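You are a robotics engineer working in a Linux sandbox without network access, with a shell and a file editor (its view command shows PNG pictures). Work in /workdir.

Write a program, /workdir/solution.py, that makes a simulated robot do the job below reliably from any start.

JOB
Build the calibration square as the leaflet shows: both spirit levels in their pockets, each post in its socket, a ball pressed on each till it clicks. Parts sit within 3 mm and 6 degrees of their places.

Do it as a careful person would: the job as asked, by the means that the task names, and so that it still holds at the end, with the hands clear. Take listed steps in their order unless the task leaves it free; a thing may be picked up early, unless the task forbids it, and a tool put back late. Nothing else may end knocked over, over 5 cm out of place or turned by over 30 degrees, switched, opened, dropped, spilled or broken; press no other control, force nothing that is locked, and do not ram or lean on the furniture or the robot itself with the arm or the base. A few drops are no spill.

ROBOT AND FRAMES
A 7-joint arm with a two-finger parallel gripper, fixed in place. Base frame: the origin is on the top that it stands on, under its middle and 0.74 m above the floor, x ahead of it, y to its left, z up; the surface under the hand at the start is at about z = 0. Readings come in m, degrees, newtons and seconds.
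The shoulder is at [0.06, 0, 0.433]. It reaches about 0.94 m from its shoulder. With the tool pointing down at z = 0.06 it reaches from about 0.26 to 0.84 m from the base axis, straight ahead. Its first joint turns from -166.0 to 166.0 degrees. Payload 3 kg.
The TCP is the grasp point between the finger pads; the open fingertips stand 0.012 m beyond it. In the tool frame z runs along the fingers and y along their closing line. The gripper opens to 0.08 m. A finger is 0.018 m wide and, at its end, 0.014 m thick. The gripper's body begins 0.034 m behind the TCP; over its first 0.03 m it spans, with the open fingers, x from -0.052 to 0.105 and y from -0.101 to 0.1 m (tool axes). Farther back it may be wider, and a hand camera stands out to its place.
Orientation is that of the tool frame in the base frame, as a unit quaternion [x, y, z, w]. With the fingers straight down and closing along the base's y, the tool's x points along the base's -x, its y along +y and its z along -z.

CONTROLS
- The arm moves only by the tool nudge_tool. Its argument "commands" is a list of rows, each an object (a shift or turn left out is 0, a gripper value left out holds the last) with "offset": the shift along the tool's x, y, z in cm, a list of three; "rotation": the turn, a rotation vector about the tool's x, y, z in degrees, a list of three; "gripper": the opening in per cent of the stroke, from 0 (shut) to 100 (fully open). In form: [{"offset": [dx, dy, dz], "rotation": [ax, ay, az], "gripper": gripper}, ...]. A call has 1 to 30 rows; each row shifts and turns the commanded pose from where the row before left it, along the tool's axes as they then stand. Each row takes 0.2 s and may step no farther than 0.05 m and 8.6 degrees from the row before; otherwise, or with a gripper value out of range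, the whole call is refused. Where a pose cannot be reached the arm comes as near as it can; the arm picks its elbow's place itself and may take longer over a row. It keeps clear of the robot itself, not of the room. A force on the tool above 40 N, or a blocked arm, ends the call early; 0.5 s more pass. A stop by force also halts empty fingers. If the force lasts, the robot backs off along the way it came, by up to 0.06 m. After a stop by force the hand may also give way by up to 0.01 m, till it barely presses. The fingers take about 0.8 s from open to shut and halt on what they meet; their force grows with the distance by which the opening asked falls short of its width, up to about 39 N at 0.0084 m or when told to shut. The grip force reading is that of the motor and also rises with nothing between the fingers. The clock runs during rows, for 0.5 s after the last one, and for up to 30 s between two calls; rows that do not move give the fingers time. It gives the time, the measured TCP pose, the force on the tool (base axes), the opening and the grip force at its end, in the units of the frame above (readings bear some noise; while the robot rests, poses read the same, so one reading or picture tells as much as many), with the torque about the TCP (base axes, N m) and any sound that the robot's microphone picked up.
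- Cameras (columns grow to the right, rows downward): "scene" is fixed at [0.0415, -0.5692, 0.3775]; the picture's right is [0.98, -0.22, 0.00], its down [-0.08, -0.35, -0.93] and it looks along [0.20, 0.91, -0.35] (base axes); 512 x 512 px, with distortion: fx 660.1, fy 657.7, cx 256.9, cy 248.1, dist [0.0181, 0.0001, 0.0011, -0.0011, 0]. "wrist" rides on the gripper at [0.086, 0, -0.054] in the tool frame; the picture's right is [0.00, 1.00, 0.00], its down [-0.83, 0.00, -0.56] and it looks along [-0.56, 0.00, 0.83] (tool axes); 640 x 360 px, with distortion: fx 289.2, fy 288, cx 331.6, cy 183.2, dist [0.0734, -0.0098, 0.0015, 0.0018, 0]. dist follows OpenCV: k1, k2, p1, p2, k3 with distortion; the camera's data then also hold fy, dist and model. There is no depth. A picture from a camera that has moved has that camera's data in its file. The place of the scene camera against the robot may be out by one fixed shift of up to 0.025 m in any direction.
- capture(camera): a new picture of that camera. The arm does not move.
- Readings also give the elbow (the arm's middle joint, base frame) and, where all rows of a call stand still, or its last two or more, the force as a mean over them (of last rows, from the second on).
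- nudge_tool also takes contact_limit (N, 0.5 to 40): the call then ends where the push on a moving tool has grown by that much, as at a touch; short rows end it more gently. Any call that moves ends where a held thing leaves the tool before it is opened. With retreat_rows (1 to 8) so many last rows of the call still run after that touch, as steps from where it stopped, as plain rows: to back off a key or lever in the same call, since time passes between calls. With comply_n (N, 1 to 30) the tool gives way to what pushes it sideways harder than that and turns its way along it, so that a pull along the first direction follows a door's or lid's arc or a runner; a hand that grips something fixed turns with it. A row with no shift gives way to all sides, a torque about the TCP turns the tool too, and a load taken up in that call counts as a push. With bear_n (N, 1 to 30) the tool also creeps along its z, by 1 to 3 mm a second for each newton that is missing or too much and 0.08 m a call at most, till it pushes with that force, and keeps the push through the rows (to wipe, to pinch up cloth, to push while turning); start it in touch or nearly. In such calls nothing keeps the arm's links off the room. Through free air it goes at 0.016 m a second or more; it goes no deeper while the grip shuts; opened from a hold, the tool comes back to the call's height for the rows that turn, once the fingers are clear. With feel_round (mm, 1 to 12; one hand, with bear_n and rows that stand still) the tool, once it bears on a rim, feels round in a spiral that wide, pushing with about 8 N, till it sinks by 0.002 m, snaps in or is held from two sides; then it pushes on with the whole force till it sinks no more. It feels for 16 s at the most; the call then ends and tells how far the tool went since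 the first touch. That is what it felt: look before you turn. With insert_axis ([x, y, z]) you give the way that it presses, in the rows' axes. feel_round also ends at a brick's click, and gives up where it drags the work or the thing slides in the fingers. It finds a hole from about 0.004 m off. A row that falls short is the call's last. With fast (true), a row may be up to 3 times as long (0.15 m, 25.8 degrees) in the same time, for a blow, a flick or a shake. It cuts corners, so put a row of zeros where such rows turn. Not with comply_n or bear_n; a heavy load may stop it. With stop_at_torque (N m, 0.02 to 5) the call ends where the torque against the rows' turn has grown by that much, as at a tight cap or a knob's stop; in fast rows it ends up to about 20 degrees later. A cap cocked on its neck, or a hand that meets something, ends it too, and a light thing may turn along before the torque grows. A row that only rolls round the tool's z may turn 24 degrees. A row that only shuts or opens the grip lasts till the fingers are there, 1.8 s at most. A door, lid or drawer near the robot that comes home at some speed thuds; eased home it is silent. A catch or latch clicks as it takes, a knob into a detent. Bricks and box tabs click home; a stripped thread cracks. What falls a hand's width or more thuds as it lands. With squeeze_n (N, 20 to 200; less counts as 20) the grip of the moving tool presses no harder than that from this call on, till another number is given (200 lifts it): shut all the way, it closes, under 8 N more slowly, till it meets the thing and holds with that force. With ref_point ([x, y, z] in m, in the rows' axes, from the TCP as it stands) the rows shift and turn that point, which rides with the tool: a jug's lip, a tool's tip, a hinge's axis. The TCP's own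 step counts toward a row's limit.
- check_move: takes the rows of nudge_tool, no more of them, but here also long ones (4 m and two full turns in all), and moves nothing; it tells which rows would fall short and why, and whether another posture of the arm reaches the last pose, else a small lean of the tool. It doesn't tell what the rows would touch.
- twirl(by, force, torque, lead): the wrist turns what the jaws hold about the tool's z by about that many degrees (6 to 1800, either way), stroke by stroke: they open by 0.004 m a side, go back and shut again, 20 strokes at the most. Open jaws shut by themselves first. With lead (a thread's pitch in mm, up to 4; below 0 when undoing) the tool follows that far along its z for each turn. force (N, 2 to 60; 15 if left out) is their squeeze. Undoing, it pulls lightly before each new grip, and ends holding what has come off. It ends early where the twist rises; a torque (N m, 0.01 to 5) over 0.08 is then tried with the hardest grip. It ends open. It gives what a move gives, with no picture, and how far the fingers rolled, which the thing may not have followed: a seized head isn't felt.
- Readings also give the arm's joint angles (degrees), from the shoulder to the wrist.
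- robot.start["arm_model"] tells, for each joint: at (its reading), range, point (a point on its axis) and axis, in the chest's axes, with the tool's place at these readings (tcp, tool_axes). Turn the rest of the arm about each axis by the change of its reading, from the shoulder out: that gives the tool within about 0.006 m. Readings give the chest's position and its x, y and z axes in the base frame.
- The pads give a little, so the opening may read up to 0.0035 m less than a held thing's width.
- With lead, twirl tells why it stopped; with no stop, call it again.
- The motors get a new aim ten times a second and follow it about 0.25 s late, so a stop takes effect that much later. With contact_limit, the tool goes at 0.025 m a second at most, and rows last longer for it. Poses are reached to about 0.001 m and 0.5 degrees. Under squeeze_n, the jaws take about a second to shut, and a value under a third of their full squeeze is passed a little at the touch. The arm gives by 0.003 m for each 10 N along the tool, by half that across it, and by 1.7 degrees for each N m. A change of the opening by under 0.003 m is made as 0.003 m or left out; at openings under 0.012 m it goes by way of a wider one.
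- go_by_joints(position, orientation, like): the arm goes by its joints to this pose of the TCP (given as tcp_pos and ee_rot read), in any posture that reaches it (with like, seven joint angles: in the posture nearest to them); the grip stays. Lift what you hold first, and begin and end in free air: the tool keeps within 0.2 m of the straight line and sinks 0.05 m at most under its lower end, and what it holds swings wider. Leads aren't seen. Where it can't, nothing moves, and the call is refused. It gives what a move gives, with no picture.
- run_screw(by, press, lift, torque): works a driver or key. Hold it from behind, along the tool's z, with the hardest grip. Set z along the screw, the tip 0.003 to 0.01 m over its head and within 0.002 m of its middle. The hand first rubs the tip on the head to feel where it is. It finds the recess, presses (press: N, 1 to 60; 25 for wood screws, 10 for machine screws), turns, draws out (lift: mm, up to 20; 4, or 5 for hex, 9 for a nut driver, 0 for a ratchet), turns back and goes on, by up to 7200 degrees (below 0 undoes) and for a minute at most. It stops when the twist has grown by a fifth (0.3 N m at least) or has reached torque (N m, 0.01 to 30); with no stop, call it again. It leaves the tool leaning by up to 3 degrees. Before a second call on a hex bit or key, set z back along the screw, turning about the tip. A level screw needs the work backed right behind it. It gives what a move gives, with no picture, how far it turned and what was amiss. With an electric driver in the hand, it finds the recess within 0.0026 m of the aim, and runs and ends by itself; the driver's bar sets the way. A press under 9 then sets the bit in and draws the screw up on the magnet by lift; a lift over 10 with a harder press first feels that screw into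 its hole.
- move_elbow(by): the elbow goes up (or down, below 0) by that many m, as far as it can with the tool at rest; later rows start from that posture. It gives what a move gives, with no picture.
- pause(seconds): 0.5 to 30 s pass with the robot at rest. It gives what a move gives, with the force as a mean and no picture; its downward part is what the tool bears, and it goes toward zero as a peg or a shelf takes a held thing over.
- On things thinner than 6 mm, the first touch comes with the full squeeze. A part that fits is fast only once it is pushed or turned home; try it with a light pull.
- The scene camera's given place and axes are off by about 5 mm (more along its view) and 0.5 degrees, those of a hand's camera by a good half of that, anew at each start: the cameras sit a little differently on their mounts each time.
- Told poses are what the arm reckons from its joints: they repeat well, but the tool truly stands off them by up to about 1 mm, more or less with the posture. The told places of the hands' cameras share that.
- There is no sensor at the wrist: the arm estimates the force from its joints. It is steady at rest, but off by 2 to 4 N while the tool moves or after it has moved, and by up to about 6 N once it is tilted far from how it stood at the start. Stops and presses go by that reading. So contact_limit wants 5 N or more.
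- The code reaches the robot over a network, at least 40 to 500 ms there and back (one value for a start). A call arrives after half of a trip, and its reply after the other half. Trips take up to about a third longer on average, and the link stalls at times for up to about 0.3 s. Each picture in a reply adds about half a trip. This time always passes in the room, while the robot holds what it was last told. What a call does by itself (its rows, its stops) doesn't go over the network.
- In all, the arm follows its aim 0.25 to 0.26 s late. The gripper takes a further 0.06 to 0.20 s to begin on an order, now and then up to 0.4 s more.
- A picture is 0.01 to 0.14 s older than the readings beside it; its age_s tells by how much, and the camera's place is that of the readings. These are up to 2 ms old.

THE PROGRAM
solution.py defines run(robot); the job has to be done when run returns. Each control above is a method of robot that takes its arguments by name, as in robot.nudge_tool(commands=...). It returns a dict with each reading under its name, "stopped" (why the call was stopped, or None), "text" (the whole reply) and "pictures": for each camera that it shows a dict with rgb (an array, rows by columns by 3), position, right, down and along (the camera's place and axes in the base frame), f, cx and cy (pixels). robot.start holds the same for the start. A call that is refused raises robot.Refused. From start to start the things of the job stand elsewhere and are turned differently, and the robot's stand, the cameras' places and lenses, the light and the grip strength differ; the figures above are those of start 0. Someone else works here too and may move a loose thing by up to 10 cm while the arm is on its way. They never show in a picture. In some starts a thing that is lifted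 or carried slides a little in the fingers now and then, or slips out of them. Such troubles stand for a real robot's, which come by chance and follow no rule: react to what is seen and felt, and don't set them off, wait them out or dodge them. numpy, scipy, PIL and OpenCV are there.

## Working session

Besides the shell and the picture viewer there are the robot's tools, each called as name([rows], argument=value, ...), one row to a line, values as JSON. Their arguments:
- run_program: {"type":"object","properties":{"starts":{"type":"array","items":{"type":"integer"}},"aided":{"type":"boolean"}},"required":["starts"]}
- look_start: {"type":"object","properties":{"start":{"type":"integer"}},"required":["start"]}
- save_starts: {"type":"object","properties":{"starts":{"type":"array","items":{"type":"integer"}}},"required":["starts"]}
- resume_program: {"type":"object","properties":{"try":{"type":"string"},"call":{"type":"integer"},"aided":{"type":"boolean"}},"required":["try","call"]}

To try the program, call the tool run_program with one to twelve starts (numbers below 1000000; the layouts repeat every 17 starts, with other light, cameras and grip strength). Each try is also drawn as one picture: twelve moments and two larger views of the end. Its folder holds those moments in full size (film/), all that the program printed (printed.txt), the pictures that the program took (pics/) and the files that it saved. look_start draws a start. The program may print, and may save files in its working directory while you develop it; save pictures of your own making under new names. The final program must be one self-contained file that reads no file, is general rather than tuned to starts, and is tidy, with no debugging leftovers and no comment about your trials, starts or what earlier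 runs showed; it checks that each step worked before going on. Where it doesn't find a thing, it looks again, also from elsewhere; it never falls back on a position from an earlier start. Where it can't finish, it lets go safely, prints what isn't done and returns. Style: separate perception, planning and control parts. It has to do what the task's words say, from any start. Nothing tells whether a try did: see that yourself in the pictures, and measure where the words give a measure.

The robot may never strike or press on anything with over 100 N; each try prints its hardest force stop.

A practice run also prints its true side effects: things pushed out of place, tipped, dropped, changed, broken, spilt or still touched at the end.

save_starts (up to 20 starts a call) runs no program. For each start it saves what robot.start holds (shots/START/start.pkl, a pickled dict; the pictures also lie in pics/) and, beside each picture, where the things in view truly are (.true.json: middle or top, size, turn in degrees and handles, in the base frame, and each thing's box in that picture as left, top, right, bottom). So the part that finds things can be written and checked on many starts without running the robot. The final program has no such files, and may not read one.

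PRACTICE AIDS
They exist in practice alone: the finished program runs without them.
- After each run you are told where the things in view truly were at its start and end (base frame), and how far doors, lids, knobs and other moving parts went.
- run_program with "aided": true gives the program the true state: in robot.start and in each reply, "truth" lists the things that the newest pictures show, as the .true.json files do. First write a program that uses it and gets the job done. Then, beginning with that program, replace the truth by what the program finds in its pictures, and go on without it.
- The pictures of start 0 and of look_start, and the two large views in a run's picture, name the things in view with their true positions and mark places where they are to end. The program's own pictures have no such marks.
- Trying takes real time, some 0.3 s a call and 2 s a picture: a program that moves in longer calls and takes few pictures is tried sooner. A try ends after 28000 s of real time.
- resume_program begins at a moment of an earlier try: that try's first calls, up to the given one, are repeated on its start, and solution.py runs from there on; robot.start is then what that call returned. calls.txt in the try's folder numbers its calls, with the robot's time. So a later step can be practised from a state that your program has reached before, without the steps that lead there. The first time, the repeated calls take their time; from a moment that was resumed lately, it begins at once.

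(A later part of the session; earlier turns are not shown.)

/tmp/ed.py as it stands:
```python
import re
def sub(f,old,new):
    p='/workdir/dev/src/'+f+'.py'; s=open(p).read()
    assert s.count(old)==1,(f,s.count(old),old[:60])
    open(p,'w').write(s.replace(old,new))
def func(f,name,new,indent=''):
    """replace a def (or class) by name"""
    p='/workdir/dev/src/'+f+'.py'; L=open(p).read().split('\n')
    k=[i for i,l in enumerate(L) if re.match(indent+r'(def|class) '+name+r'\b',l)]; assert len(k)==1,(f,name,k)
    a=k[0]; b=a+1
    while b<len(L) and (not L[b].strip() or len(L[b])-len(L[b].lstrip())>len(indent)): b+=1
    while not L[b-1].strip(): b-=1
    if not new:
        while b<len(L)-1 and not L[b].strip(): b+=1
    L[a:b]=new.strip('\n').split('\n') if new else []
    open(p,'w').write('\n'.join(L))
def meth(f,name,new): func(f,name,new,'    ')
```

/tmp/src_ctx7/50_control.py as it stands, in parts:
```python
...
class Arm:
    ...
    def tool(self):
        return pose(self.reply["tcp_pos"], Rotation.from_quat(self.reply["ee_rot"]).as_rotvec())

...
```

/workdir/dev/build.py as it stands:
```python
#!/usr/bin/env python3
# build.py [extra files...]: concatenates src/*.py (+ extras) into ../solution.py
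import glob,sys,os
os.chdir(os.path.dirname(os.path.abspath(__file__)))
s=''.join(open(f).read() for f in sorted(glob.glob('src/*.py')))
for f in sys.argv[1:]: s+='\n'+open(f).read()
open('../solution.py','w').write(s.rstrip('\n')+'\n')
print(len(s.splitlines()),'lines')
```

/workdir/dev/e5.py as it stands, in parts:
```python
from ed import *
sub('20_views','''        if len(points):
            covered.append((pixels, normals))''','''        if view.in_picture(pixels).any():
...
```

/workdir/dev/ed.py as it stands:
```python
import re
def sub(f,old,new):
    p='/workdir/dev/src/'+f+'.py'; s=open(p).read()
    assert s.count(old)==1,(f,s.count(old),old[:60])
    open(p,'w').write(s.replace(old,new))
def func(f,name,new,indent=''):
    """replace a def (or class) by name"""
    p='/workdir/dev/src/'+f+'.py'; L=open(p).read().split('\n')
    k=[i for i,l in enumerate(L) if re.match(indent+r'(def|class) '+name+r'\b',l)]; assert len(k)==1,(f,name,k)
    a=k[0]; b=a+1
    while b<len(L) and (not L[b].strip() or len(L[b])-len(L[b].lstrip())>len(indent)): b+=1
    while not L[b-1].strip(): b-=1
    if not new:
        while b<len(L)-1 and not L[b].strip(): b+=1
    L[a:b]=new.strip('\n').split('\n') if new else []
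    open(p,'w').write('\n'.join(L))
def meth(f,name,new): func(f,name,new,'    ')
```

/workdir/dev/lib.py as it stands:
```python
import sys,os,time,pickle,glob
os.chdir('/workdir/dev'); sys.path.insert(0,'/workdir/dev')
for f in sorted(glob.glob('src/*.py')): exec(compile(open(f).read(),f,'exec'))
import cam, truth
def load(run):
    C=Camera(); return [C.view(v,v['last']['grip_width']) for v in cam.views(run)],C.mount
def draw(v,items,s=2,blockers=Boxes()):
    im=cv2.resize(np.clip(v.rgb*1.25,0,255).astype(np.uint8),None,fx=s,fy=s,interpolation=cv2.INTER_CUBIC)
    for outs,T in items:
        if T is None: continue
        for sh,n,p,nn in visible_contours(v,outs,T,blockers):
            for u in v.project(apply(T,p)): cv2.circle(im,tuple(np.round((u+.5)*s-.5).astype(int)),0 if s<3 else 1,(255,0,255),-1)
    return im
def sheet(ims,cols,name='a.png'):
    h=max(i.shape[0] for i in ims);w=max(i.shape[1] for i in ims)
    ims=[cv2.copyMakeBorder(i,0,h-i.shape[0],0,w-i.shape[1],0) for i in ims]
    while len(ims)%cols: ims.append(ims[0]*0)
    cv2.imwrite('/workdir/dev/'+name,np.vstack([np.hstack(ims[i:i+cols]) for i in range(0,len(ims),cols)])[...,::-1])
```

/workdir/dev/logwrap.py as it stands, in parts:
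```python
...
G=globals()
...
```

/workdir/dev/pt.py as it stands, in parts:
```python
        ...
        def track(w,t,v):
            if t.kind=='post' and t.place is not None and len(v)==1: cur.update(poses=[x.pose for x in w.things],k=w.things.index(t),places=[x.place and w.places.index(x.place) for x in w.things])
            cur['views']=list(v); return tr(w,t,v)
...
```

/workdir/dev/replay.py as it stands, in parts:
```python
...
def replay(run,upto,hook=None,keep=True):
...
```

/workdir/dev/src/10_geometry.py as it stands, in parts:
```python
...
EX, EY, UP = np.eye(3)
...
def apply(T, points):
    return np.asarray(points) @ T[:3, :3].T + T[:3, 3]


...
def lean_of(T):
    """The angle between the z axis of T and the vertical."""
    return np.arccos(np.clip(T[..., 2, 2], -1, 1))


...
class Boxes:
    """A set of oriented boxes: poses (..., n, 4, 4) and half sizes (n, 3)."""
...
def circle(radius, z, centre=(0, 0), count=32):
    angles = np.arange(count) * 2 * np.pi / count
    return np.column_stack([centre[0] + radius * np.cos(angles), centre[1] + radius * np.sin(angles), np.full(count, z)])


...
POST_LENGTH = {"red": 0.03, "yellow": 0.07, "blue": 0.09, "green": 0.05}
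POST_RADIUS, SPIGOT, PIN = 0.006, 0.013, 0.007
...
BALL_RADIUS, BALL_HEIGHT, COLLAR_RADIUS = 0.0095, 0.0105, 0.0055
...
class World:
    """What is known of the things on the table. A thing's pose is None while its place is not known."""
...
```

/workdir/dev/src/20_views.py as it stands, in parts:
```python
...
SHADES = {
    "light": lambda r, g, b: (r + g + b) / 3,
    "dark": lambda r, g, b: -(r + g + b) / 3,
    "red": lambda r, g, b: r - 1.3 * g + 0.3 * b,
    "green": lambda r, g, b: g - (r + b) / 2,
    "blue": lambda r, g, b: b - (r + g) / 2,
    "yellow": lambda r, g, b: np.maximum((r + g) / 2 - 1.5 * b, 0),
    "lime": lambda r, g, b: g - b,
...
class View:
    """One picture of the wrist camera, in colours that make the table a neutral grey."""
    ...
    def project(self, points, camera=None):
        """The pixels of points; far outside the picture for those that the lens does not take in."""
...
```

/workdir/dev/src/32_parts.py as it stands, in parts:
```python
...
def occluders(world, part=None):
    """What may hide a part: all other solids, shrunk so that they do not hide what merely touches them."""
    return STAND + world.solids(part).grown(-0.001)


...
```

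```bash
cd /workdir/dev; cat > pt2.py <<'E'
from lib import *
np.set_printoptions(precision=1,suppress=True,linewidth=170)
def cases():
    for f in sorted(glob.glob('/tmp/pt_*.pkl')):
        for d in pickle.load(open(f,'rb')):
            W=World()
            for t,T,p in zip(W.things,d['poses'],d['places']): t.pose=T; t.place=None if p is None else W.places[p]
            V=[]
            for x in d['views']:
                v=View.__new__(View); v.__dict__.update(x); v.rgb=x['rgb'].astype(np.float32); v.fingers=Boxes(*x['fingers']); v.shades={}; V.append(v)
            yield W,W.things[d['k']],V,d
if __name__=='__main__':
    ims=[]
    for W,p,V,d in cases():
        T0=p.pose
        for n in (1,2,3): p.pose=track(W,p,V[:n]).pose
        top=apply(p.pose,(POST_LENGTH[p.colour]+BALL_HEIGHT)*UP); top0=apply(T0,(POST_LENGTH[p.colour]+BALL_HEIGHT)*UP)
        print(d['run'][-2:],p.colour[:3],'lean %.1f'%np.degrees(lean_of(p.pose)),'err',(top-d['felt'])*1e3,'prior err',(top0-d['felt'])[:2]*1e3)
        if lean_of(p.pose)>np.radians(2.5):
            for v in V:
                u=v.project(p.middle)*4; im=draw(v,[(p.outlines[:1],p.pose)],4,occluders(W,p)); ims.append(cv2.getRectSubPix(im,(300,420),tuple(map(float,u))))
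    sheet(ims[:12],6)
E
OMP_NUM_THREADS=1 python pt2.py
```

```text
46 red lean 0.7 err [ 0.1 -0.7 -0.7] prior err [-0.7 -2.3]
46 gre lean 0.6 err [-0.7 -0.6 -2.8] prior err [-2.9 -1.9]
46 yel lean 1.5 err [-0.3 -1.9 -2.7] prior err [-2.9 -2.5]
46 blu lean 0.2 err [-1.8 -2.3 -2.1] prior err [-2.3 -4.2]
47 red lean 0.4 err [ 0.3 -0.3 -1.1] prior err [-1.4 -2.5]
47 gre lean 0.4 err [-0.9 -1.9 -2.6] prior err [-4.4 -1.9]
47 yel lean 1.5 err [-0.5 -1.5 -2. ] prior err [ 1.1 -0.4]
47 blu lean 0.6 err [ 0.9 -2.5 -1. ] prior err [-0.4 -6.7]
48 red lean 0.9 err [ 0.2  0.5 -1.9] prior err [ 0.5 -1.6]
48 gre lean 0.3 err [-2.4 -0.4 -2. ] prior err [-2.1 -0.4]
48 yel lean 3.0 err [ 0.4 -0.1  0.1] prior err [-2.4  0.1]
48 blu lean 0.2 err [-1.9 -1.6 -1.5] prior err [-2.7 -1.8]
49 red lean 0.7 err [ 1.  -0.1 -0.7] prior err [1.9 2.3]
49 gre lean 1.3 err [ 0.4  2.1 -1.9] prior err [0.7 0.5]
49 yel lean 3.7 err [ 0.6 -0.8 -1.5] prior err [-0.5  5.8]
49 blu lean 0.6 err [ 0.1  1.  -2.4] prior err [0.2 3. ]
50 red lean 0.3 err [-1.5 -1.2 -0.3] prior err [-2.7 -1.6]
50 gre lean 0.9 err [-1.1 -0.4 -0.9] prior err [-2.3 -0. ]
50 yel lean 0.1 err [-2.5 -0.8 -0.9] prior err [-4.6 -0.3]
50 blu lean 0.5 err [-1.7 -0.7  0. ] prior err [-3.   0.4]
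51 red lean 0.2 err [-3.4 -3.3  0.7] prior err [-1.2 -3. ]
51 gre lean 0.4 err [-0.3 -1.1 -2.4] prior err [ 0.8 -1.3]
51 yel lean 1.0 err [ 0.6 -0.5 -2.5] prior err [-1.  -1.2]
51 blu lean 0.2 err [-0.8 -1.1 -0.6] prior err [-1.6 -1.6]
52 red lean 0.4 err [ 0.2  1.1 -0.6] prior err [-0.3  0.5]
52 gre lean 0.3 err [ 0.3  0.1 -0.6] prior err [-1.1  0.1]
52 yel lean 0.8 err [-0.4  0.4 -0.3] prior err [-1.9  0.4]
52 blu lean 0.3 err [-1.7 -0.5 -1. ] prior err [-2.9 -0.8]
53 red lean 0.3 err [-0.7  1.1 -1.2] prior err [-2.5  0.5]
53 gre lean 0.4 err [ 0.1  1.  -1.1] prior err [-1.1  0.7]
53 yel lean 0.5 err [-1.  -0.2 -1.2] prior err [-3.4 -0.8]
53 blu lean 0.1 err [-0.1 -0.3 -1.2] prior err [-2.8  1.8]
```

View /workdir/dev/a.png

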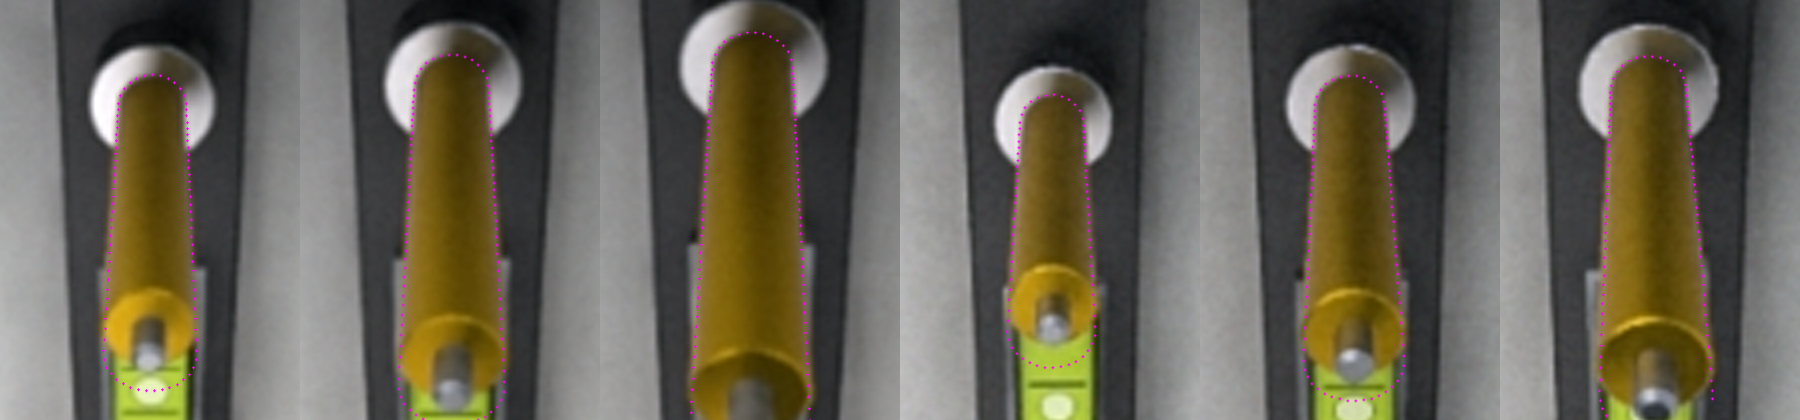

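```bash
cd /workdir/dev; cat > pt3.py <<'E'
from pt2 import *
import lib
old=dict(SHADES); new=dict(old,yellow=lambda r,g,b:np.maximum(np.minimum((r+g)/2,3*r-2.4*g)-1.5*b,0),green=lambda r,g,b:g-np.maximum(r,b))
for W,p,V,d in cases():
    if p.colour not in('yellow','green'): continue
    T0=p.pose; o=[]
    for S in (old,new):
        SHADES.update(S); p.pose=T0
        for v in V: v.shades={}
        for n in (1,2,3): f=track(W,p,V[:n]); p.pose=f.pose
        o.append((np.degrees(lean_of(p.pose)),f.support,apply(p.pose,POST_LENGTH[p.colour]*UP)))
    print(d['run'][-2:],p.colour[:3],'lean %.1f -> %.1f sup %.2f -> %.2f'%(o[0][0],o[1][0],o[0][1],o[1][1]),(o[1][2]-o[0][2])*1e3)
E
OMP_NUM_THREADS=1 python pt3.py
```

```text
46 gre lean 0.6 -> 0.4 sup 0.97 -> 0.96 [-0.2  0.1  0.2]
46 yel lean 1.5 -> 1.2 sup 0.90 -> 0.94 [-0.4  0.2  0.2]
47 gre lean 0.4 -> 0.3 sup 0.91 -> 0.92 [-0.1 -0.1  0.1]
47 yel lean 1.5 -> 1.5 sup 0.94 -> 0.95 [ 0.  0. -0.]
48 gre lean 0.3 -> 0.3 sup 0.94 -> 0.93 [-0.1 -0.   0. ]
48 yel lean 3.0 -> 0.7 sup 0.82 -> 0.90 [-2.2 -0.3 -1.6]
49 gre lean 1.3 -> 1.1 sup 0.89 -> 0.93 [ 0.1 -0.4  0.2]
49 yel lean 3.7 -> 1.5 sup 0.85 -> 0.90 [-0.7  2.3 -0.7]
50 gre lean 0.9 -> 0.7 sup 0.95 -> 0.93 [-0.2  0.   0.2]
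50 yel lean 0.1 -> 0.1 sup 0.77 -> 0.74 [ 0. -0.  0.]
51 gre lean 0.4 -> 0.6 sup 0.90 -> 0.88 [ 0.  -0.   0.1]
51 yel lean 1.0 -> 1.0 sup 0.89 -> 0.88 [-0.1 -0.   0. ]
52 gre lean 0.3 -> 0.3 sup 0.91 -> 0.92 [-0.2  0.1  0.2]
52 yel lean 0.8 -> 0.9 sup 0.84 -> 0.84 [ 0. -0. -0.]
53 gre lean 0.4 -> 0.4 sup 0.85 -> 0.82 [-0.1 -0.   0.1]
53 yel lean 0.5 -> 0.5 sup 0.90 -> 0.89 [ 0.  0. -0.]
```

```bash
cd /workdir/dev; python - <<'E'
from ed import *
sub('20_views','"green": lambda r, g, b: g - (r + b) / 2,','"green": lambda r, g, b: g - np.maximum(r, b),')
sub('20_views','np.maximum((r + g) / 2 - 1.5 * b, 0),','np.maximum(np.minimum((r + g) / 2, 3 * r - 2.4 * g) - 1.5 * b, 0),')
E
python build.py logwrap.py
```

```text
2204 lines
```

run_program(starts=[5,35,42,44,38,43,2,16], aided=true)

```text
start 5: the program ran to its end; ended at 1464 s after 875 calls; force stops 0; side effects: none; picture: runs/023_start5/film.png
truly, at the start (base frame, m): calibration frame middle [0.532, -0.18, 0.016], turned 98.0 degrees; spirit level middle [0.233, -0.23, 0.008], turned 38.0 degrees; spirit level middle [0.242, -0.117, 0.008], turned -135.0 degrees; red post middle [0.774, -0.187, 0.032], turned -155.0 degrees; yellow post middle [0.865, -0.145, 0.052], turned -155.0 degrees; green post middle [0.729, -0.208, 0.042], turned -155.0 degrees; blue post middle [0.82, -0.166, 0.062], turned -155.0 degrees; marker ball middle [0.103, -0.27, 0.01], turned 119.0 degrees; marker ball middle [0.183, -0.237, 0.01], turned -121.0 degrees; marker ball middle [0.363, -0.375, 0.009], turned -140.0 degrees; marker ball middle [0.133, -0.371, 0.01], turned -12.0 degrees; leaflet middle [0.52, -0.486, 0.133], turned 179.0 degrees; ball board middle [0.283, -0.324, 0.009],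 turned -175.0 degrees
truly, at the end (base frame, m): calibration frame middle [0.545, -0.117, 0.016], turned 108.0 degrees; spirit level middle [0.594, -0.05, 0.026], turned -72.0 degrees; spirit level middle [0.579, -0.221, 0.026], turned -161.0 degrees; red post middle [0.643, -0.2, 0.044], turned -61.0 degrees; yellow post middle [0.614, -0.11, 0.064], turned -152.0 degrees; green post middle [0.575, 0.009, 0.054], turned 160.0 degrees; blue post middle [0.515, -0.242, 0.074], turned 12.0 degrees; marker ball middle [0.575, 0.009, 0.092], turned 122.0 degrees; marker ball middle [0.614, -0.11, 0.112], turned -42.0 degrees; marker ball middle [0.515, -0.242, 0.132], turned 31.0 degrees; marker ball middle [0.643, -0.2, 0.072], turned 36.0 degrees; post board middle [0.797, -0.177, 0.01], turned -155.0 degrees; leaflet middle [0.52, -0.486, 0.133], turned 179.0 degrees
At the level in the long arm: the frame is not where it seemed to be.
At the yellow post: things lie otherwise than planned.
At the yellow post: the yellow post did not go in.
At the yellow post: the yellow post did not go in.
At the yellow post: the yellow post did not go in.
At the yellow post: the yellow post does not seem to sit right.
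At the ball on the blue post: the ball did not go in.
At the ball on the blue post: the ball did not go in.
At the ball on the blue post: the ball is turned otherwise than it seemed.
At the ball on the blue post: the ball is turned otherwise than it seemed.
At the ball on the blue post: the ball is turned otherwise than it seemed.
real 1654 s cpu 173 s calls 876

start 35: the program ran to its end; ended at 1397 s after 845 calls; force stops 0; side effects: none; picture: runs/023_start35/film.png
truly, at the start (base frame, m): calibration frame middle [0.414, 0.106, 0.016], turned -104.0 degrees; spirit level middle [0.377, 0.28, 0.008], turned -3.0 degrees; spirit level middle [0.617, 0.376, 0.008], turned -102.0 degrees; red post middle [0.314, 0.332, 0.032], turned 2.0 degrees; yellow post middle [0.214, 0.329, 0.052], turned 2.0 degrees; green post middle [0.364, 0.334, 0.042], turned 2.0 degrees; blue post middle [0.264, 0.331, 0.062], turned 2.0 degrees; marker ball middle [0.766, 0.309, 0.022], turned -54.0 degrees; marker ball middle [0.799, 0.18, 0.01], turned 27.0 degrees; marker ball middle [0.542, 0.325, 0.01], turned 81.0 degrees; marker ball middle [0.618, 0.134, 0.01], turned -172.0 degrees; post board middle [0.289, 0.332, 0.01], turned 2.0 degrees; leaflet middle [0.413, 0.532, 0.133], turned 3.0 degrees; ball board middle [0.679, 0.313, 0.009], turned 2.0 degrees
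truly, at the end (base frame, m): calibration frame middle [0.414, 0.106, 0.016], turned -104.0 degrees; spirit level middle [0.441, 0.213, 0.026], turned -14.0 degrees; spirit level middle [0.337, 0.075, 0.026], turned -103.0 degrees; red post middle [0.374, 0.229, 0.044], turned 78.0 degrees; yellow post middle [0.352, 0.137, 0.064], turned -160.0 degrees; green post middle [0.322, 0.015, 0.054], turned -11.0 degrees; blue post middle [0.505, 0.197, 0.074], turned -85.0 degrees; marker ball middle [0.488, 0.302, 0.009], turned -97.0 degrees; marker ball middle [0.374, 0.229, 0.072], turned -91.0 degrees; marker ball middle [0.352, 0.137, 0.112], turned 38.0 degrees; marker ball middle [0.322, 0.015, 0.092], turned 160.0 degrees; leaflet middle [0.413, 0.532, 0.133], turned 3.0 degrees; ball board middle [0.679, 0.313, 0.009], turned 2.0 degrees; post board middle [0.289, 0.332, 0.01], turned 2.0 degrees
At the ball on the blue post: the arm stopped on its way: the held thing left the tool; the commanded pose is now the measured one.
Backing off: the ball slipped out of the fingers.
At the ball on the blue post: the ball is turned otherwise than it seemed.
At the ball on the blue post: the ball is turned otherwise than it seemed.
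At the ball on the blue post: the ball is turned otherwise than it seemed.
At the ball on the blue post: the ball did not click.
At the ball on the blue post: the ball did not click.
At the ball on the blue post: the ball did not go in.
At the ball on the blue post: the ball did not go in.
At the ball on the blue post: the ball did not go in.
At the ball on the blue post: the ball did not go in.
At the ball on the blue post: the ball did not go in.
Not done: the ball on the blue post.
real 1656 s cpu 195 s calls 846

start 42: the program ran to its end; ended at 676 s after 495 calls; force stops 0; side effects: none; picture: runs/023_start42/film.png
truly, at the start (base frame, m): calibration frame middle [0.473, -0.202, 0.016], turned 101.0 degrees; spirit level middle [0.774, -0.258, 0.008], turned -10.0 degrees; spirit level middle [0.824, -0.342, 0.008], turned 156.0 degrees; red post middle [0.246, -0.21, 0.032], turned -22.0 degrees; yellow post middle [0.153, -0.173, 0.052], turned -22.0 degrees; green post middle [0.292, -0.228, 0.042], turned -22.0 degrees; blue post middle [0.199, -0.191, 0.062], turned -22.0 degrees; marker ball middle [0.827, -0.275, 0.01], turned -106.0 degrees; marker ball middle [0.822, -0.162, 0.01], turned -101.0 degrees; marker ball middle [0.702, -0.051, 0.01], turned 124.0 degrees; marker ball middle [0.707, -0.094, 0.022], turned -121.0 degrees; post board middle [0.223, -0.2, 0.01], turned -22.0 degrees
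truly, at the end (base frame, m): calibration frame middle [0.473, -0.202, 0.016], turned 101.0 degrees; spirit level middle [0.53, -0.141, 0.026], turned 101.0 degrees; spirit level middle [0.493, -0.31, 0.026], turned 10.0 degrees; red post middle [0.56, -0.297, 0.044], turned -71.0 degrees; yellow post middle [0.582, -0.238, 0.006], turned 178.0 degrees; green post middle [0.518, -0.081, 0.054], turned 20.0 degrees; blue post middle [0.428, -0.323, 0.074], turned 0.0 degrees; marker ball middle [0.827, -0.275, 0.01], turned -106.0 degrees; marker ball middle [0.518, -0.081, 0.092], turned 106.0 degrees; marker ball middle [0.56, -0.297, 0.072], turned 44.0 degrees; marker ball middle [0.428, -0.323, 0.132], turned -95.0 degrees; ball board middle [0.76, -0.1, 0.009], turned 0.0 degrees
At the yellow post: the yellow post does not seem to sit right.
At the yellow post: the yellow post does not seem to sit right.
At the yellow post: the arm stopped on its way: the held thing left the tool; the commanded pose is now the measured one.
Backing off: the yellow post slipped out of the fingers.
At the yellow post: no part for it is in reach.
At the yellow post: no part for it is in reach.
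At the yellow post: no part for it is in reach.
At the yellow post: no part for it is in reach.
At the yellow post: no part for it is in reach.
At the yellow post: no part for it is in reach.
At the yellow post: no part for it is in reach.
Not done: the yellow post.
Not done: the ball on the yellow post.
real 831 s cpu 103 s calls 496

start 44: the program ran to its end; ended at 632 s after 442 calls; force stops 0; side effects: none; picture: runs/023_start44/film.png
truly, at the start (base frame, m): calibration frame middle [0.588, 0.111, 0.016], turned -92.0 degrees; spirit level middle [0.289, -0.074, 0.008], turned -76.0 degrees; spirit level middle [0.233, 0.196, 0.008], turned 19.0 degrees; red post middle [0.8, 0.128, 0.032], turned 175.0 degrees; yellow post middle [0.899, 0.12, 0.052], turned 175.0 degrees; green post middle [0.75, 0.132, 0.042], turned 175.0 degrees; blue post middle [0.85, 0.124, 0.062], turned 175.0 degrees; marker ball middle [0.372, 0.008, 0.01], turned 151.0 degrees; marker ball middle [0.41, -0.047, 0.01], turned -23.0 degrees; marker ball middle [0.349, 0.092, 0.01], turned 58.0 degrees
truly, at the end (base frame, m): calibration frame middle [0.588, 0.111, 0.016], turned -92.0 degrees; spirit level middle [0.592, 0.221, 0.026], turned 178.0 degrees; spirit level middle [0.519, 0.065, 0.026], turned -91.0 degrees; red post middle [0.525, 0.223, 0.044], turned 65.0 degrees; yellow post middle [0.521, 0.129, 0.064], turned 14.0 degrees; green post middle [0.516, 0.004, 0.054], turned 62.0 degrees; blue post middle [0.66, 0.218, 0.074], turned 22.0 degrees; marker ball middle [0.525, 0.223, 0.072], turned -122.0 degrees; marker ball middle [0.516, 0.004, 0.092], turned 124.0 degrees; marker ball middle [0.66, 0.218, 0.132], turned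 94.0 degrees; marker ball middle [0.521, 0.129, 0.112], turned 41.0 degrees; post board middle [0.824, 0.126, 0.01], turned 176.0 degrees
At the level in the short arm: the spirit level slipped out of the fingers.
At the yellow post: the yellow post slipped out of the fingers.
At the green post: the green post slipped out of the fingers.
real 758 s cpu 72 s calls 443

start 38: the program ran to its end; ended at 533 s after 379 calls; force stops 0; side effects: none; picture: runs/023_start38/film.png
truly, at the start (base frame, m): calibration frame middle [0.49, 0.286, 0.016], turned -105.0 degrees; spirit level middle [0.04, 0.327, 0.008], turned -44.0 degrees; spirit level middle [0.148, 0.306, 0.008], turned -172.0 degrees; red post middle [0.784, 0.273, 0.032], turned 148.0 degrees; yellow post middle [0.869, 0.22, 0.052], turned 148.0 degrees; green post middle [0.742, 0.299, 0.042], turned 148.0 degrees; blue post middle [0.827, 0.247, 0.062], turned 148.0 degrees; marker ball middle [0.297, 0.331, 0.01], turned 164.0 degrees; marker ball middle [0.283, 0.28, 0.01], turned 74.0 degrees; marker ball middle [0.117, 0.267, 0.01], turned 34.0 degrees; marker ball middle [0.271, 0.209, 0.01], turned -23.0 degrees; leaflet middle [0.59, -0.053, 0.133], turned 168.0 degrees; ball board middle [0.19, 0.15, 0.009], turned 180.0 degrees
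truly, at the end (base frame, m): calibration frame middle [0.49, 0.286, 0.016], turned -105.0 degrees; spirit level middle [0.412, 0.258, 0.026], turned -106.0 degrees; spirit level middle [0.519, 0.392, 0.026], turned 165.0 degrees; red post middle [0.455, 0.41, 0.044], turned 15.0 degrees; yellow post middle [0.429, 0.319, 0.064], turned 16.0 degrees; green post middle [0.396, 0.198, 0.054], turned -107.0 degrees; blue post middle [0.585, 0.374, 0.074], turned -17.0 degrees; marker ball middle [0.396, 0.198, 0.092], turned 118.0 degrees; marker ball middle [0.455, 0.41, 0.072], turned 104.0 degrees; marker ball middle [0.585, 0.374, 0.132], turned -71.0 degrees; marker ball middle [0.429, 0.319, 0.112], turned 22.0 degrees; ball board middle [0.19, 0.15, 0.009], turned 180.0 degrees; leaflet middle [0.59, -0.053, 0.133], turned 168.0 degrees; post board middle [0.805, 0.26, 0.01], turned 148.0 degrees
real 660 s cpu 65 s calls 380

start 43: the program ran to its end; ended at 503 s after 376 calls; force stops 0; side effects: none; picture: runs/023_start43/film.png
truly, at the start (base frame, m): calibration frame middle [0.479, 0.268, 0.016], turned 115.0 degrees; spirit level middle [0.432, -0.149, 0.008], turned 67.0 degrees; spirit level middle [0.371, 0.112, 0.008], turned 48.0 degrees; red post middle [0.642, 0.417, 0.032], turned -167.0 degrees; yellow post middle [0.739, 0.439, 0.052], turned -167.0 degrees; green post middle [0.593, 0.405, 0.042], turned -167.0 degrees; blue post middle [0.691, 0.428, 0.062], turned -167.0 degrees; marker ball middle [0.255, -0.084, 0.01], turned 5.0 degrees; marker ball middle [0.582, 0.063, 0.01], turned 117.0 degrees; marker ball middle [0.276, -0.035, 0.01], turned -66.0 degrees; marker ball middle [0.395, 0.025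, 0.01], turned 147.0 degrees; leaflet middle [0.716, 0.012, 0.133], turned -135.0 degrees; ball board middle [0.382, -0.043, 0.009], turned -135.0 degrees
truly, at the end (base frame, m): calibration frame middle [0.479, 0.268, 0.016], turned 115.0 degrees; spirit level middle [0.525, 0.169, 0.026], turned -155.0 degrees; spirit level middle [0.52, 0.34, 0.026], turned -65.0 degrees; red post middle [0.587, 0.197, 0.044], turned -23.0 degrees; yellow post middle [0.546, 0.283, 0.064], turned 10.0 degrees; green post middle [0.493, 0.397, 0.054], turned -36.0 degrees; blue post middle [0.464, 0.14, 0.074], turned 174.0 degrees; marker ball middle [0.546, 0.283, 0.112], turned 75.0 degrees; marker ball middle [0.464, 0.14, 0.132], turned 172.0 degrees; marker ball middle [0.493, 0.397, 0.092], turned -26.0 degrees; marker ball middle [0.587, 0.197, 0.072], turned -54.0 degrees; post board middle [0.666, 0.422, 0.01], turned -167.0 degrees
At the ball on the yellow post: the ball is no longer where it was.
real 619 s cpu 62 s calls 377

start 2: the program ran to its end; ended at 539 s after 407 calls; force stops 0; side effects: none; picture: runs/023_start2/film.png
truly, at the start (base frame, m): calibration frame middle [0.357, 0.214, 0.016], turned -83.0 degrees; spirit level middle [0.519, 0.185, 0.008], turned 40.0 degrees; spirit level middle [0.672, 0.163, 0.008], turned 91.0 degrees; red post middle [0.136, 0.415, 0.032], turned -35.0 degrees; yellow post middle [0.054, 0.472, 0.052], turned -35.0 degrees; green post middle [0.177, 0.387, 0.042], turned -35.0 degrees; blue post middle [0.095, 0.444, 0.062], turned -35.0 degrees; marker ball middle [0.756, 0.175, 0.01], turned -37.0 degrees; marker ball middle [0.628, 0.118, 0.01], turned 165.0 degrees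; marker ball middle [0.54, 0.117, 0.01], turned -43.0 degrees; marker ball middle [0.553, 0.379, 0.01], turned 141.0 degrees; post board middle [0.115, 0.43, 0.01], turned -35.0 degrees
truly, at the end (base frame, m): calibration frame middle [0.357, 0.214, 0.016], turned -83.0 degrees; spirit level middle [0.296, 0.158, 0.026], turned 97.0 degrees; spirit level middle [0.344, 0.323, 0.026], turned -173.0 degrees; red post middle [0.277, 0.315, 0.044], turned 2.0 degrees; yellow post middle [0.288, 0.221, 0.064], turned -108.0 degrees; green post middle [0.303, 0.097, 0.054], turned -110.0 degrees; blue post middle [0.411, 0.331, 0.074], turned -87.0 degrees; marker ball middle [0.277, 0.315, 0.072], turned -135.0 degrees; marker ball middle [0.303, 0.097, 0.092], turned 157.0 degrees; marker ball middle [0.288, 0.221, 0.112], turned -51.0 degrees; marker ball middle [0.411, 0.331, 0.132], turned 59.0 degrees; post board middle [0.115, 0.431, 0.01], turned -34.0 degrees; leaflet middle [0.501, 0.524, 0.133], turned -4.0 degrees
At the level in the short arm: the spirit level slipped out of the fingers.
At the yellow post: the arm stopped on its way: the held thing left the tool; the commanded pose is now the measured one.
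Backing off: the yellow post slipped out of the fingers.
real 676 s cpu 74 s calls 408

start 16: the program ran to its end; ended at 543 s after 408 calls; force stops 0; side effects: none; picture: runs/023_start16/film.png
truly, at the start (base frame, m): calibration frame middle [0.439, 0.048, 0.016], turned -111.0 degrees; spirit level middle [0.638, -0.003, 0.008], turned 26.0 degrees; spirit level middle [0.826, 0.009, 0.008], turned -49.0 degrees; red post middle [0.269, 0.315, 0.032], turned -2.0 degrees; yellow post middle [0.169, 0.318, 0.052], turned -2.0 degrees; green post middle [0.319, 0.313, 0.042], turned -2.0 degrees; blue post middle [0.219, 0.317, 0.062], turned -2.0 degrees; marker ball middle [0.749, 0.213, 0.022], turned -14.0 degrees; marker ball middle [0.835, 0.316, 0.01], turned 72.0 degrees; marker ball middle [0.427, 0.327, 0.01], turned -177.0 degrees; marker ball middle [0.651, 0.333, 0.01], turned 67.0 degrees; leaflet middle [0.445, 0.492, 0.133], turned 7.0 degrees; post board middle [0.244, 0.316, 0.01], turned -2.0 degrees; ball board middle [0.705, 0.209, 0.009], turned -7.0 degrees
truly, at the end (base frame, m): calibration frame middle [0.439, 0.048, 0.016], turned -111.0 degrees; spirit level middle [0.358, 0.028, 0.026], turned 69.0 degrees; spirit level middle [0.479, 0.151, 0.026], turned 158.0 degrees; red post middle [0.415, 0.175, 0.044], turned 64.0 degrees; yellow post middle [0.381, 0.086, 0.064], turned -9.0 degrees; green post middle [0.336, -0.03, 0.054], turned -48.0 degrees; blue post middle [0.541, 0.127, 0.074], turned 155.0 degrees; marker ball middle [0.381, 0.086, 0.112], turned 161.0 degrees; marker ball middle [0.541, 0.127, 0.132], turned -70.0 degrees; marker ball middle [0.336, -0.03, 0.092], turned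 -138.0 degrees; marker ball middle [0.415, 0.175, 0.072], turned 77.0 degrees; ball board middle [0.705, 0.209, 0.009], turned -7.0 degrees
At the blue post: the blue post slipped out of the fingers.
At the blue post: the blue post slipped out of the fingers.
real 698 s cpu 67 s calls 409
```

```bash
cd /workdir/runs; echo == 42; grep -n "" 023_start42/trace.txt | sed -n '/plan_pick yellow/,/plan_pick None/p' | cut -d: -f2- | cut -c1-140 | head -70
```

```text
== 42
 121 plan_pick yellow post c2.7 at [ 0.152 -0.173  0.084] yaw 60 tilt 36 open 20 rise 36 -> None 
 126 track yellow post n1 sup 0.76 seen 0.76 d [-0.3  0.1 -0. ] turn [ 0.  -0.3 -0. ] 
 128 track yellow post n2 sup 0.86 seen 1.00 d [-0.1 -0.3  0.4] turn [-0.1  0.3  0. ] 
 130 track yellow post n3 sup 0.90 seen 0.82 d [-0.4 -1.1 -0.4] turn [-0.9  0.3 -0. ] 
 134 fit_hold sup 0.98 seen 0.54 d [-3.3 -0.2  4.6] turn [0.2 2.4 0.1] 
 134 take done width 11.0 
 150 fit_hold sup 0.92 seen 0.57 d [-1.9 -0.2  1.9] turn [0.1 0.9 0.1] 
 151 track frame n1 sup 0.84 seen 0.94 d [ 0.7 -0.4 -0.3] turn [0.  0.  0.2] 
 153 fit_hold sup 0.97 seen 0.57 d [-0.1 -0.  -0. ] turn [ 0.  -0.1 -0. ] 
 153 track frame n2 sup 0.88 seen 0.90 d [-0.   0.  -0.2] turn [ 0.  0. -0.] 
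 155 fit_hold sup 0.93 seen 0.58 d [-2.2  0.1  2.3] turn [-0.1  1.  -0.1] 
 155 track frame n3 sup 0.88 seen 0.87 d [0. 0. 0.] turn [0. 0. 0.] 
 156 _insert off [0.8 0.3 1.6] F [ 0.9 -1.7 -0.6] 
 159 put SETBACK the yellow post does not seem to sit right
 168 forget yellow post 
 168 update_world 4 views missing [] (3s)
 168 plan_pick yellow post c1.0 at [ 0.637 -0.225  0.018] yaw -11 tilt -25 open 20 rise 25 -> None 
 173 track yellow post n1 sup 0.96 seen 1.00 d [ 0.2  0.3 -0.5] turn [ 0.1  0.2 -0.1] 
 175 track yellow post n2 sup 0.91 seen 1.00 d [-0.3 -0.1  0.1] turn [ 0.1 -0.1  0.3] 
 177 track yellow post n3 sup 0.79 seen 1.00 d [ 0.9 -0.3  0.5] turn [0.2 0.1 0.2] 
 180 fit_hold sup 0.93 seen 0.75 d [ 0.2 -0.6 15.1] turn [ 0.1 10.2 -0. ] 
 180 take done width 10.6 
 188 fit_hold sup 0.97 seen 1.00 d [ 2.9 -0.1 -1.9] turn [0.1 0.4 0.1] 
 189 track frame n1 sup 0.87 seen 0.81 d [ 0.7  1.1 -0. ] turn [ 0.  0. -0.] 
 191 fit_hold sup 1.00 seen 1.00 d [ 0.1 -0.1 -0.1] turn [-0.  0.  0.] 
 191 track frame n2 sup 0.83 seen 0.82 d [ 0.2 -0.2  0.3] turn [ 0.  0. -0.] 
 193 fit_hold sup 1.00 seen 1.00 d [ 0.1 -0.  -0.1] turn [ 0. -0. -0.] 
 193 track frame n3 sup 0.80 seen 0.77 d [ 0. -0.  0.] turn [0. 0. 0.] 
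 194 _insert off [ 1.2  0.4 -2. ] F [ 0.3  0.6 -3.7] 
 197 put SETBACK the yellow post does not seem to sit right
 206 forget yellow post 
 206 update_world 4 views missing [] (4s)
 206 plan_pick yellow post c0.7 at [ 0.489 -0.229  0.017] yaw -159 tilt -8 open 20 rise 8 -> None (5s)
 210 track yellow post n1 sup 1.00 seen 1.00 d [-1.6 -0.7 -0.5] turn [-0.4 -0.3  0.1] 
 212 track yellow post n2 sup 0.98 seen 1.00 d [ 0.3  0.  -0.3] turn [0.  0.8 0.1] 
 214 track yellow post n3 sup 0.95 seen 0.81 d [ 0.2  0.  -0.1] turn [-0.2 -0.5 -0.3] 
 217 fit_hold sup 0.78 seen 0.14 d [-0.1  0.3 -0. ] turn [-0.1  0.   0. ] 
 217 take done width 10.6 
 230 fit_hold sup 0.78 seen 0.14 d [-0.1  0.   0. ] turn [-0.  -0.2  0. ] 
 233 fit_hold sup 0.78 seen 0.14 d [-0.1  0.   0. ] turn [ 0.  -0.2  0. ] 
 235 fit_hold sup 0.78 seen 0.14 d [-0.1  0.  -0. ] turn [ 0.  -0.1 -0. ] 
 236 _insert off [0.7 0.3 0.7] F [3.  1.  0.7] 
 238 put done yellow post c34.2 at [ 0.692 -0.325  0.017] yaw -120 tilt 25 open 19 rise 25 -> a free spot on the table 
 246 update_world 4 views missing [] (2s)
 246 plan_pick yellow post c1.7 at [ 0.689 -0.329  0.017] yaw -121 tilt -25 open 20 rise 25 -> None (3s)
 251 track yellow post n1 sup 0.96 seen 1.00 d [ 0.2  0.2 -0.3] turn [ 0.   0.5 -0.1] 
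 253 track yellow post n2 sup 0.94 seen 1.00 d [0.1 0.2 0.1] turn [ 0.  -0.1 -0. ] 
 255 track yellow post n3 sup 0.79 seen 1.00 d [-0.7 -1.1  0.4] turn [ 0.1 -0.5  0.1] 
 258 fit_hold sup 0.78 seen 0.71 d [0.1 0.5 0.3] turn [-0.3  0.4  0. ] 
 258 take done width 10.6 
 262 put SETBACK the arm stopped on its way: the held thing left the tool; the commanded pose is now the measured one
 270 update_world 4 views missing [] (4s)
 270 plan_pick None 
```

```bash
cd /workdir/dev; cat truthlog.py | head -20; python - <<'E'
import pickle,numpy as np
L=pickle.load(open('/workdir/runs/023_start5/log.pkl','rb')); last=None
for i,(n,k,r) in enumerate(L):
    for t in r.get('truth') or []:
        if 'frame' in t['name']:
            c=(tuple(np.round(t['centre'],3)),t['yaw'])
            if last is None or np.linalg.norm(np.array(c[0])-last[0])>.002: print(i,n,c)
            last=c
E
python calls.py 023_start5 36 58 | cut -c1-150
```

```text
# truthlog run [from to]: prints every change of the true state along a run
import pickle,sys,numpy as np
run=sys.argv[1]; a,b=(int(sys.argv[2]),int(sys.argv[3])) if len(sys.argv)>2 else (0,9999)
L=pickle.load(open(f'/workdir/runs/{run}/log.pkl','rb')); known=[]
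for i,(n,k,r) in enumerate(L):
    if 'tcp_pos' in r: tcp=np.array(r['tcp_pos'])
    for t in r.get('truth') or []:
        c=np.array(t['centre'])
        if np.linalg.norm(c-tcp)<.06 and c[2]>.02 and 'frame' not in t['name'] and 'board' not in t['name']: continue
        if not any(o['name']==t['name'] and np.linalg.norm(c-o['centre'])<.0016 and abs(o['tilt']-t['tilt'])<2 and ('frame' not in t['name'] or o['yaw']==t['yaw']) for o in known):
            known.append(t)
            if a<=i<=b and i>10: print(i,t['name'],t['centre'],'yaw',t['yaw'],'tilt',t['tilt'])
0 start ((np.float64(0.532), np.float64(-0.18), np.float64(0.016)), 98.0)
67 nudge_tool ((np.float64(0.545), np.float64(-0.117), np.float64(0.016)), 108.0)
36 capture tool [ 232.56 -229.21   17.06]
37 nudge_tool 1 rows sum [0. 0. 0.] lim None grip 0.0 tcp [ 232.3 -229.2   17.2] F [-1.0, -1.9, 1.5] w 0.0141 t 87.4  
38 nudge_tool 7 rows sum [ 11.86 -16.03  42.11] lim None grip None tcp [ 244.6 -245.7   59.7] F [-0.1, -1.1, -1.1] w 0.0141 t 89.6  
39 capture tool [ 244.88 -245.26   59.14]
40 go_by_joints  tcp [ 282.1 -248.8   50.2] F [-1.4, -1.2, -0.4] w 0.0141 t 91.8  
41 go_by_joints  tcp [ 325.6 -246.7   49.6] F [-0.9, -2.6, -0.7] w 0.0141 t 93.2  
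42 go_by_joints  tcp [ 366.8 -239.5   49.8] F [-0.7, -0.9, -0.4] w 0.0141 t 94.8  
43 go_by_joints  tcp [ 408.9 -225.6   49.6] F [-1.0, -1.1, -0.4] w 0.0141 t 96.0  
44 go_by_joints  tcp [ 453.5 -204.4   50.1] F [0.1, -0.8, -0.4] w 0.0141 t 97.3  
45 go_by_joints  tcp [ 493.8 -178.3   63.6] F [-0.5, -2.7, -0.4] w 0.0141 t 98.5  
46 capture tool [ 494.55 -178.64   63.49]
47 check_move every row is in reach
48 nudge_tool 2 rows sum [ -0.73   0.1  -20.94] lim 10.0 grip None tcp [ 492.8 -178.5   42.8] F [0.9, -1.5, 1.4] w 0.0141 t 101.1  
49 capture tool [ 492.99 -178.46   42.67]
50 nudge_tool 2 rows sum [  0.76  -0.37 -17.44] lim 10.0 grip None tcp [ 493.9 -179.6   25.2] F [-0.5, -0.5, 0.2] w 0.0141 t 103.1  
51 capture tool [ 494.61 -178.99   25.17]
52 nudge_tool 6 rows sum [-0.92  0.31 -7.9 ] lim 6.0 grip None tcp [ 493.2 -179.1   18. ] F [0.1, -1.1, 0.8] w 0.0141 t 105.6  
53 nudge_tool 1 rows sum [0. 0. 0.] lim None grip 27.499999999999996 tcp [ 493.1 -179.1   17.9] F [0.1, -1.1, 0.9] w 0.0221 t 106.9  
54 nudge_tool 15 rows sum [ -0.23  -0.01 118.  ] lim None grip None tcp [ 491.7 -179.   136.2] F [1.1, -1.2, -1.9] w 0.0221 t 110.7  
55 nudge_tool 1 rows sum [0. 0. 0.] lim None grip 100.0 tcp [ 491.7 -179.1  135.9] F [1.1, -1.2, -1.9] w 0.08 t 112.3  
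56 capture tool [ 492.16 -178.73  135.97]
57 go_by_joints  tcp [ 512.7 -279.8  220.4] F [0.2, -0.7, -0.7] w 0.08 t 114.7  
58 capture tool [ 513.22 -279.44  219.93]
```

```bash
cd /workdir/dev; cat > fh.py <<'E'
# fh.py run upto : replays and draws each fit_hold from call A on
from lib import *
import replay as R_, io, contextlib
run=sys.argv[1]; want=list(map(int,sys.argv[2:])); ims=[]
def hook(G,R):
    f=G['fit_hold']
    def g(v,h):
        r=f(v,h)
        if R.i in want:
            im=cv2.resize(np.clip(v.rgb*1.25,0,255).astype(np.uint8),None,fx=2,fy=2,interpolation=cv2.INTER_CUBIC)
            for T,c in((h.offset,(0,255,255)),(r.pose,(255,0,255))):
                for sh,n,p,nn in G['visible_contours'](v,h.part.outlines[:1],v.tool@T,G['Boxes']()):
                    for u in v.project(apply(v.tool@T,p)): cv2.circle(im,tuple(np.round((u+.5)*2-.5).astype(int)),0,c,-1)
            im=im[:,430:890].copy(); cv2.putText(im,str(R.i),(5,20),0,.7,(255,0,0),2); ims.append(im)
            t=[t for t in v.truth or [] if t['name']==h.part.name]
            if t and h.part.kind=='post':
                c=lambda T:apply(v.tool@T,(POST_LENGTH[h.part.colour]+PIN-SPIGOT)/2*UP)
                print(R.i,'before',((c(h.offset)-t[0]['centre'])*1e3).round(1),'after',((c(r.pose)-t[0]['centre'])*1e3).round(1),'lean %.0f true %s'%(np.degrees(lean_of(v.tool@r.pose)),t[0]['tilt']),file=sys.stderr)
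        return r
    G['fit_hold']=g
with contextlib.redirect_stdout(io.StringIO()): R_.replay(run,max(want)+1,hook,False)
sheet(ims,4)
E
OMP_NUM_THREADS=1 python fh.py 023_start42 134 150 153 155 180 188 191 193; awk '$1>=25 && $1<=90' ../runs/023_start5/trace.txt | grep -v fit_hold | cut -c1-140
```

```text
  27 update_world 11 views missing [] (6s)
  27 plan_pick spirit level c0.6 at [ 0.233 -0.23   0.019] yaw -142 tilt 0 open 23 rise 31 -> None 
  32 track spirit level n1 sup 0.98 seen 1.00 d [-1.   0.2 -0.3] turn [ 0.   0.  -0.1] 
  34 track spirit level n2 sup 0.98 seen 0.94 d [ 0.2  0.8 -1.3] turn [0.  0.  0.2] 
  36 track spirit level n3 sup 0.94 seen 0.96 d [-0.3 -0.5  0.9] turn [ 0.   0.  -0.2] 
  39 take done width 14.1 
  52 _insert off [-0.5 -0.4  0.7] F [ 0.1 -1.1  0.8] 
  54 put done spirit level c0.0 at [ 0.494 -0.179  0.017] yaw -45 tilt 0 open 22 rise 0 -> a free spot on the table 
  62 update_world 4 views missing [] (2s)
  62 plan_pick spirit level c0.0 at [ 0.493 -0.179  0.018] yaw 135 tilt 0 open 23 rise 0 -> None 
  66 track spirit level n1 sup 1.00 seen 1.00 d [ 0.7  1.5 -0.1] turn [0.  0.  0.1] 
  68 track spirit level n2 sup 1.00 seen 1.00 d [-0.1  0.3  0.2] turn [ 0.  0. -0.] 
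  70 track spirit level n3 sup 0.96 seen 1.00 d [0.  0.2 0.2] turn [ 0.   0.  -0.2] 
  74 take done width 14.1 
  80 track frame n1 sup 0.08 seen 0.22 d [ 3.2  0.5 -0.1] turn [0.  0.  2.3] 
  80 forget frame 
  80 put SETBACK the frame is not where it seemed to be
  89 update_world 4 views missing [] 134 before [-1.8 -1.3  0.2] after [-2.6 -2.5 -5.4] lean 1 true 1
150 before [ 3.1 -1.6 -5.4] after [ 3.9 -2.1 -8. ] lean 1 true 2
153 before [ 3.5 -2.  -8.3] after [ 3.6 -2.  -8.4] lean 1 true 2
155 before [ 3.4 -2.1 -8.3] after [  4.5  -2.4 -11.5] lean 1 true 2
180 before [-0.5 -1.1  0.4] after [-7.   0.7 -7.7] lean 80 true 90
188 before [-6.3 -2.  -7.6] after [-6.2 -1.9 -4.1] lean 1 true 10
191 before [-6.4 -2.1 -3.3] after [-6.4 -2.1 -3.2] lean 1 true 11
193 before [-5.8 -2.2 -4.1] after [-5.9 -2.2 -4. ] lean 1 true 11
```

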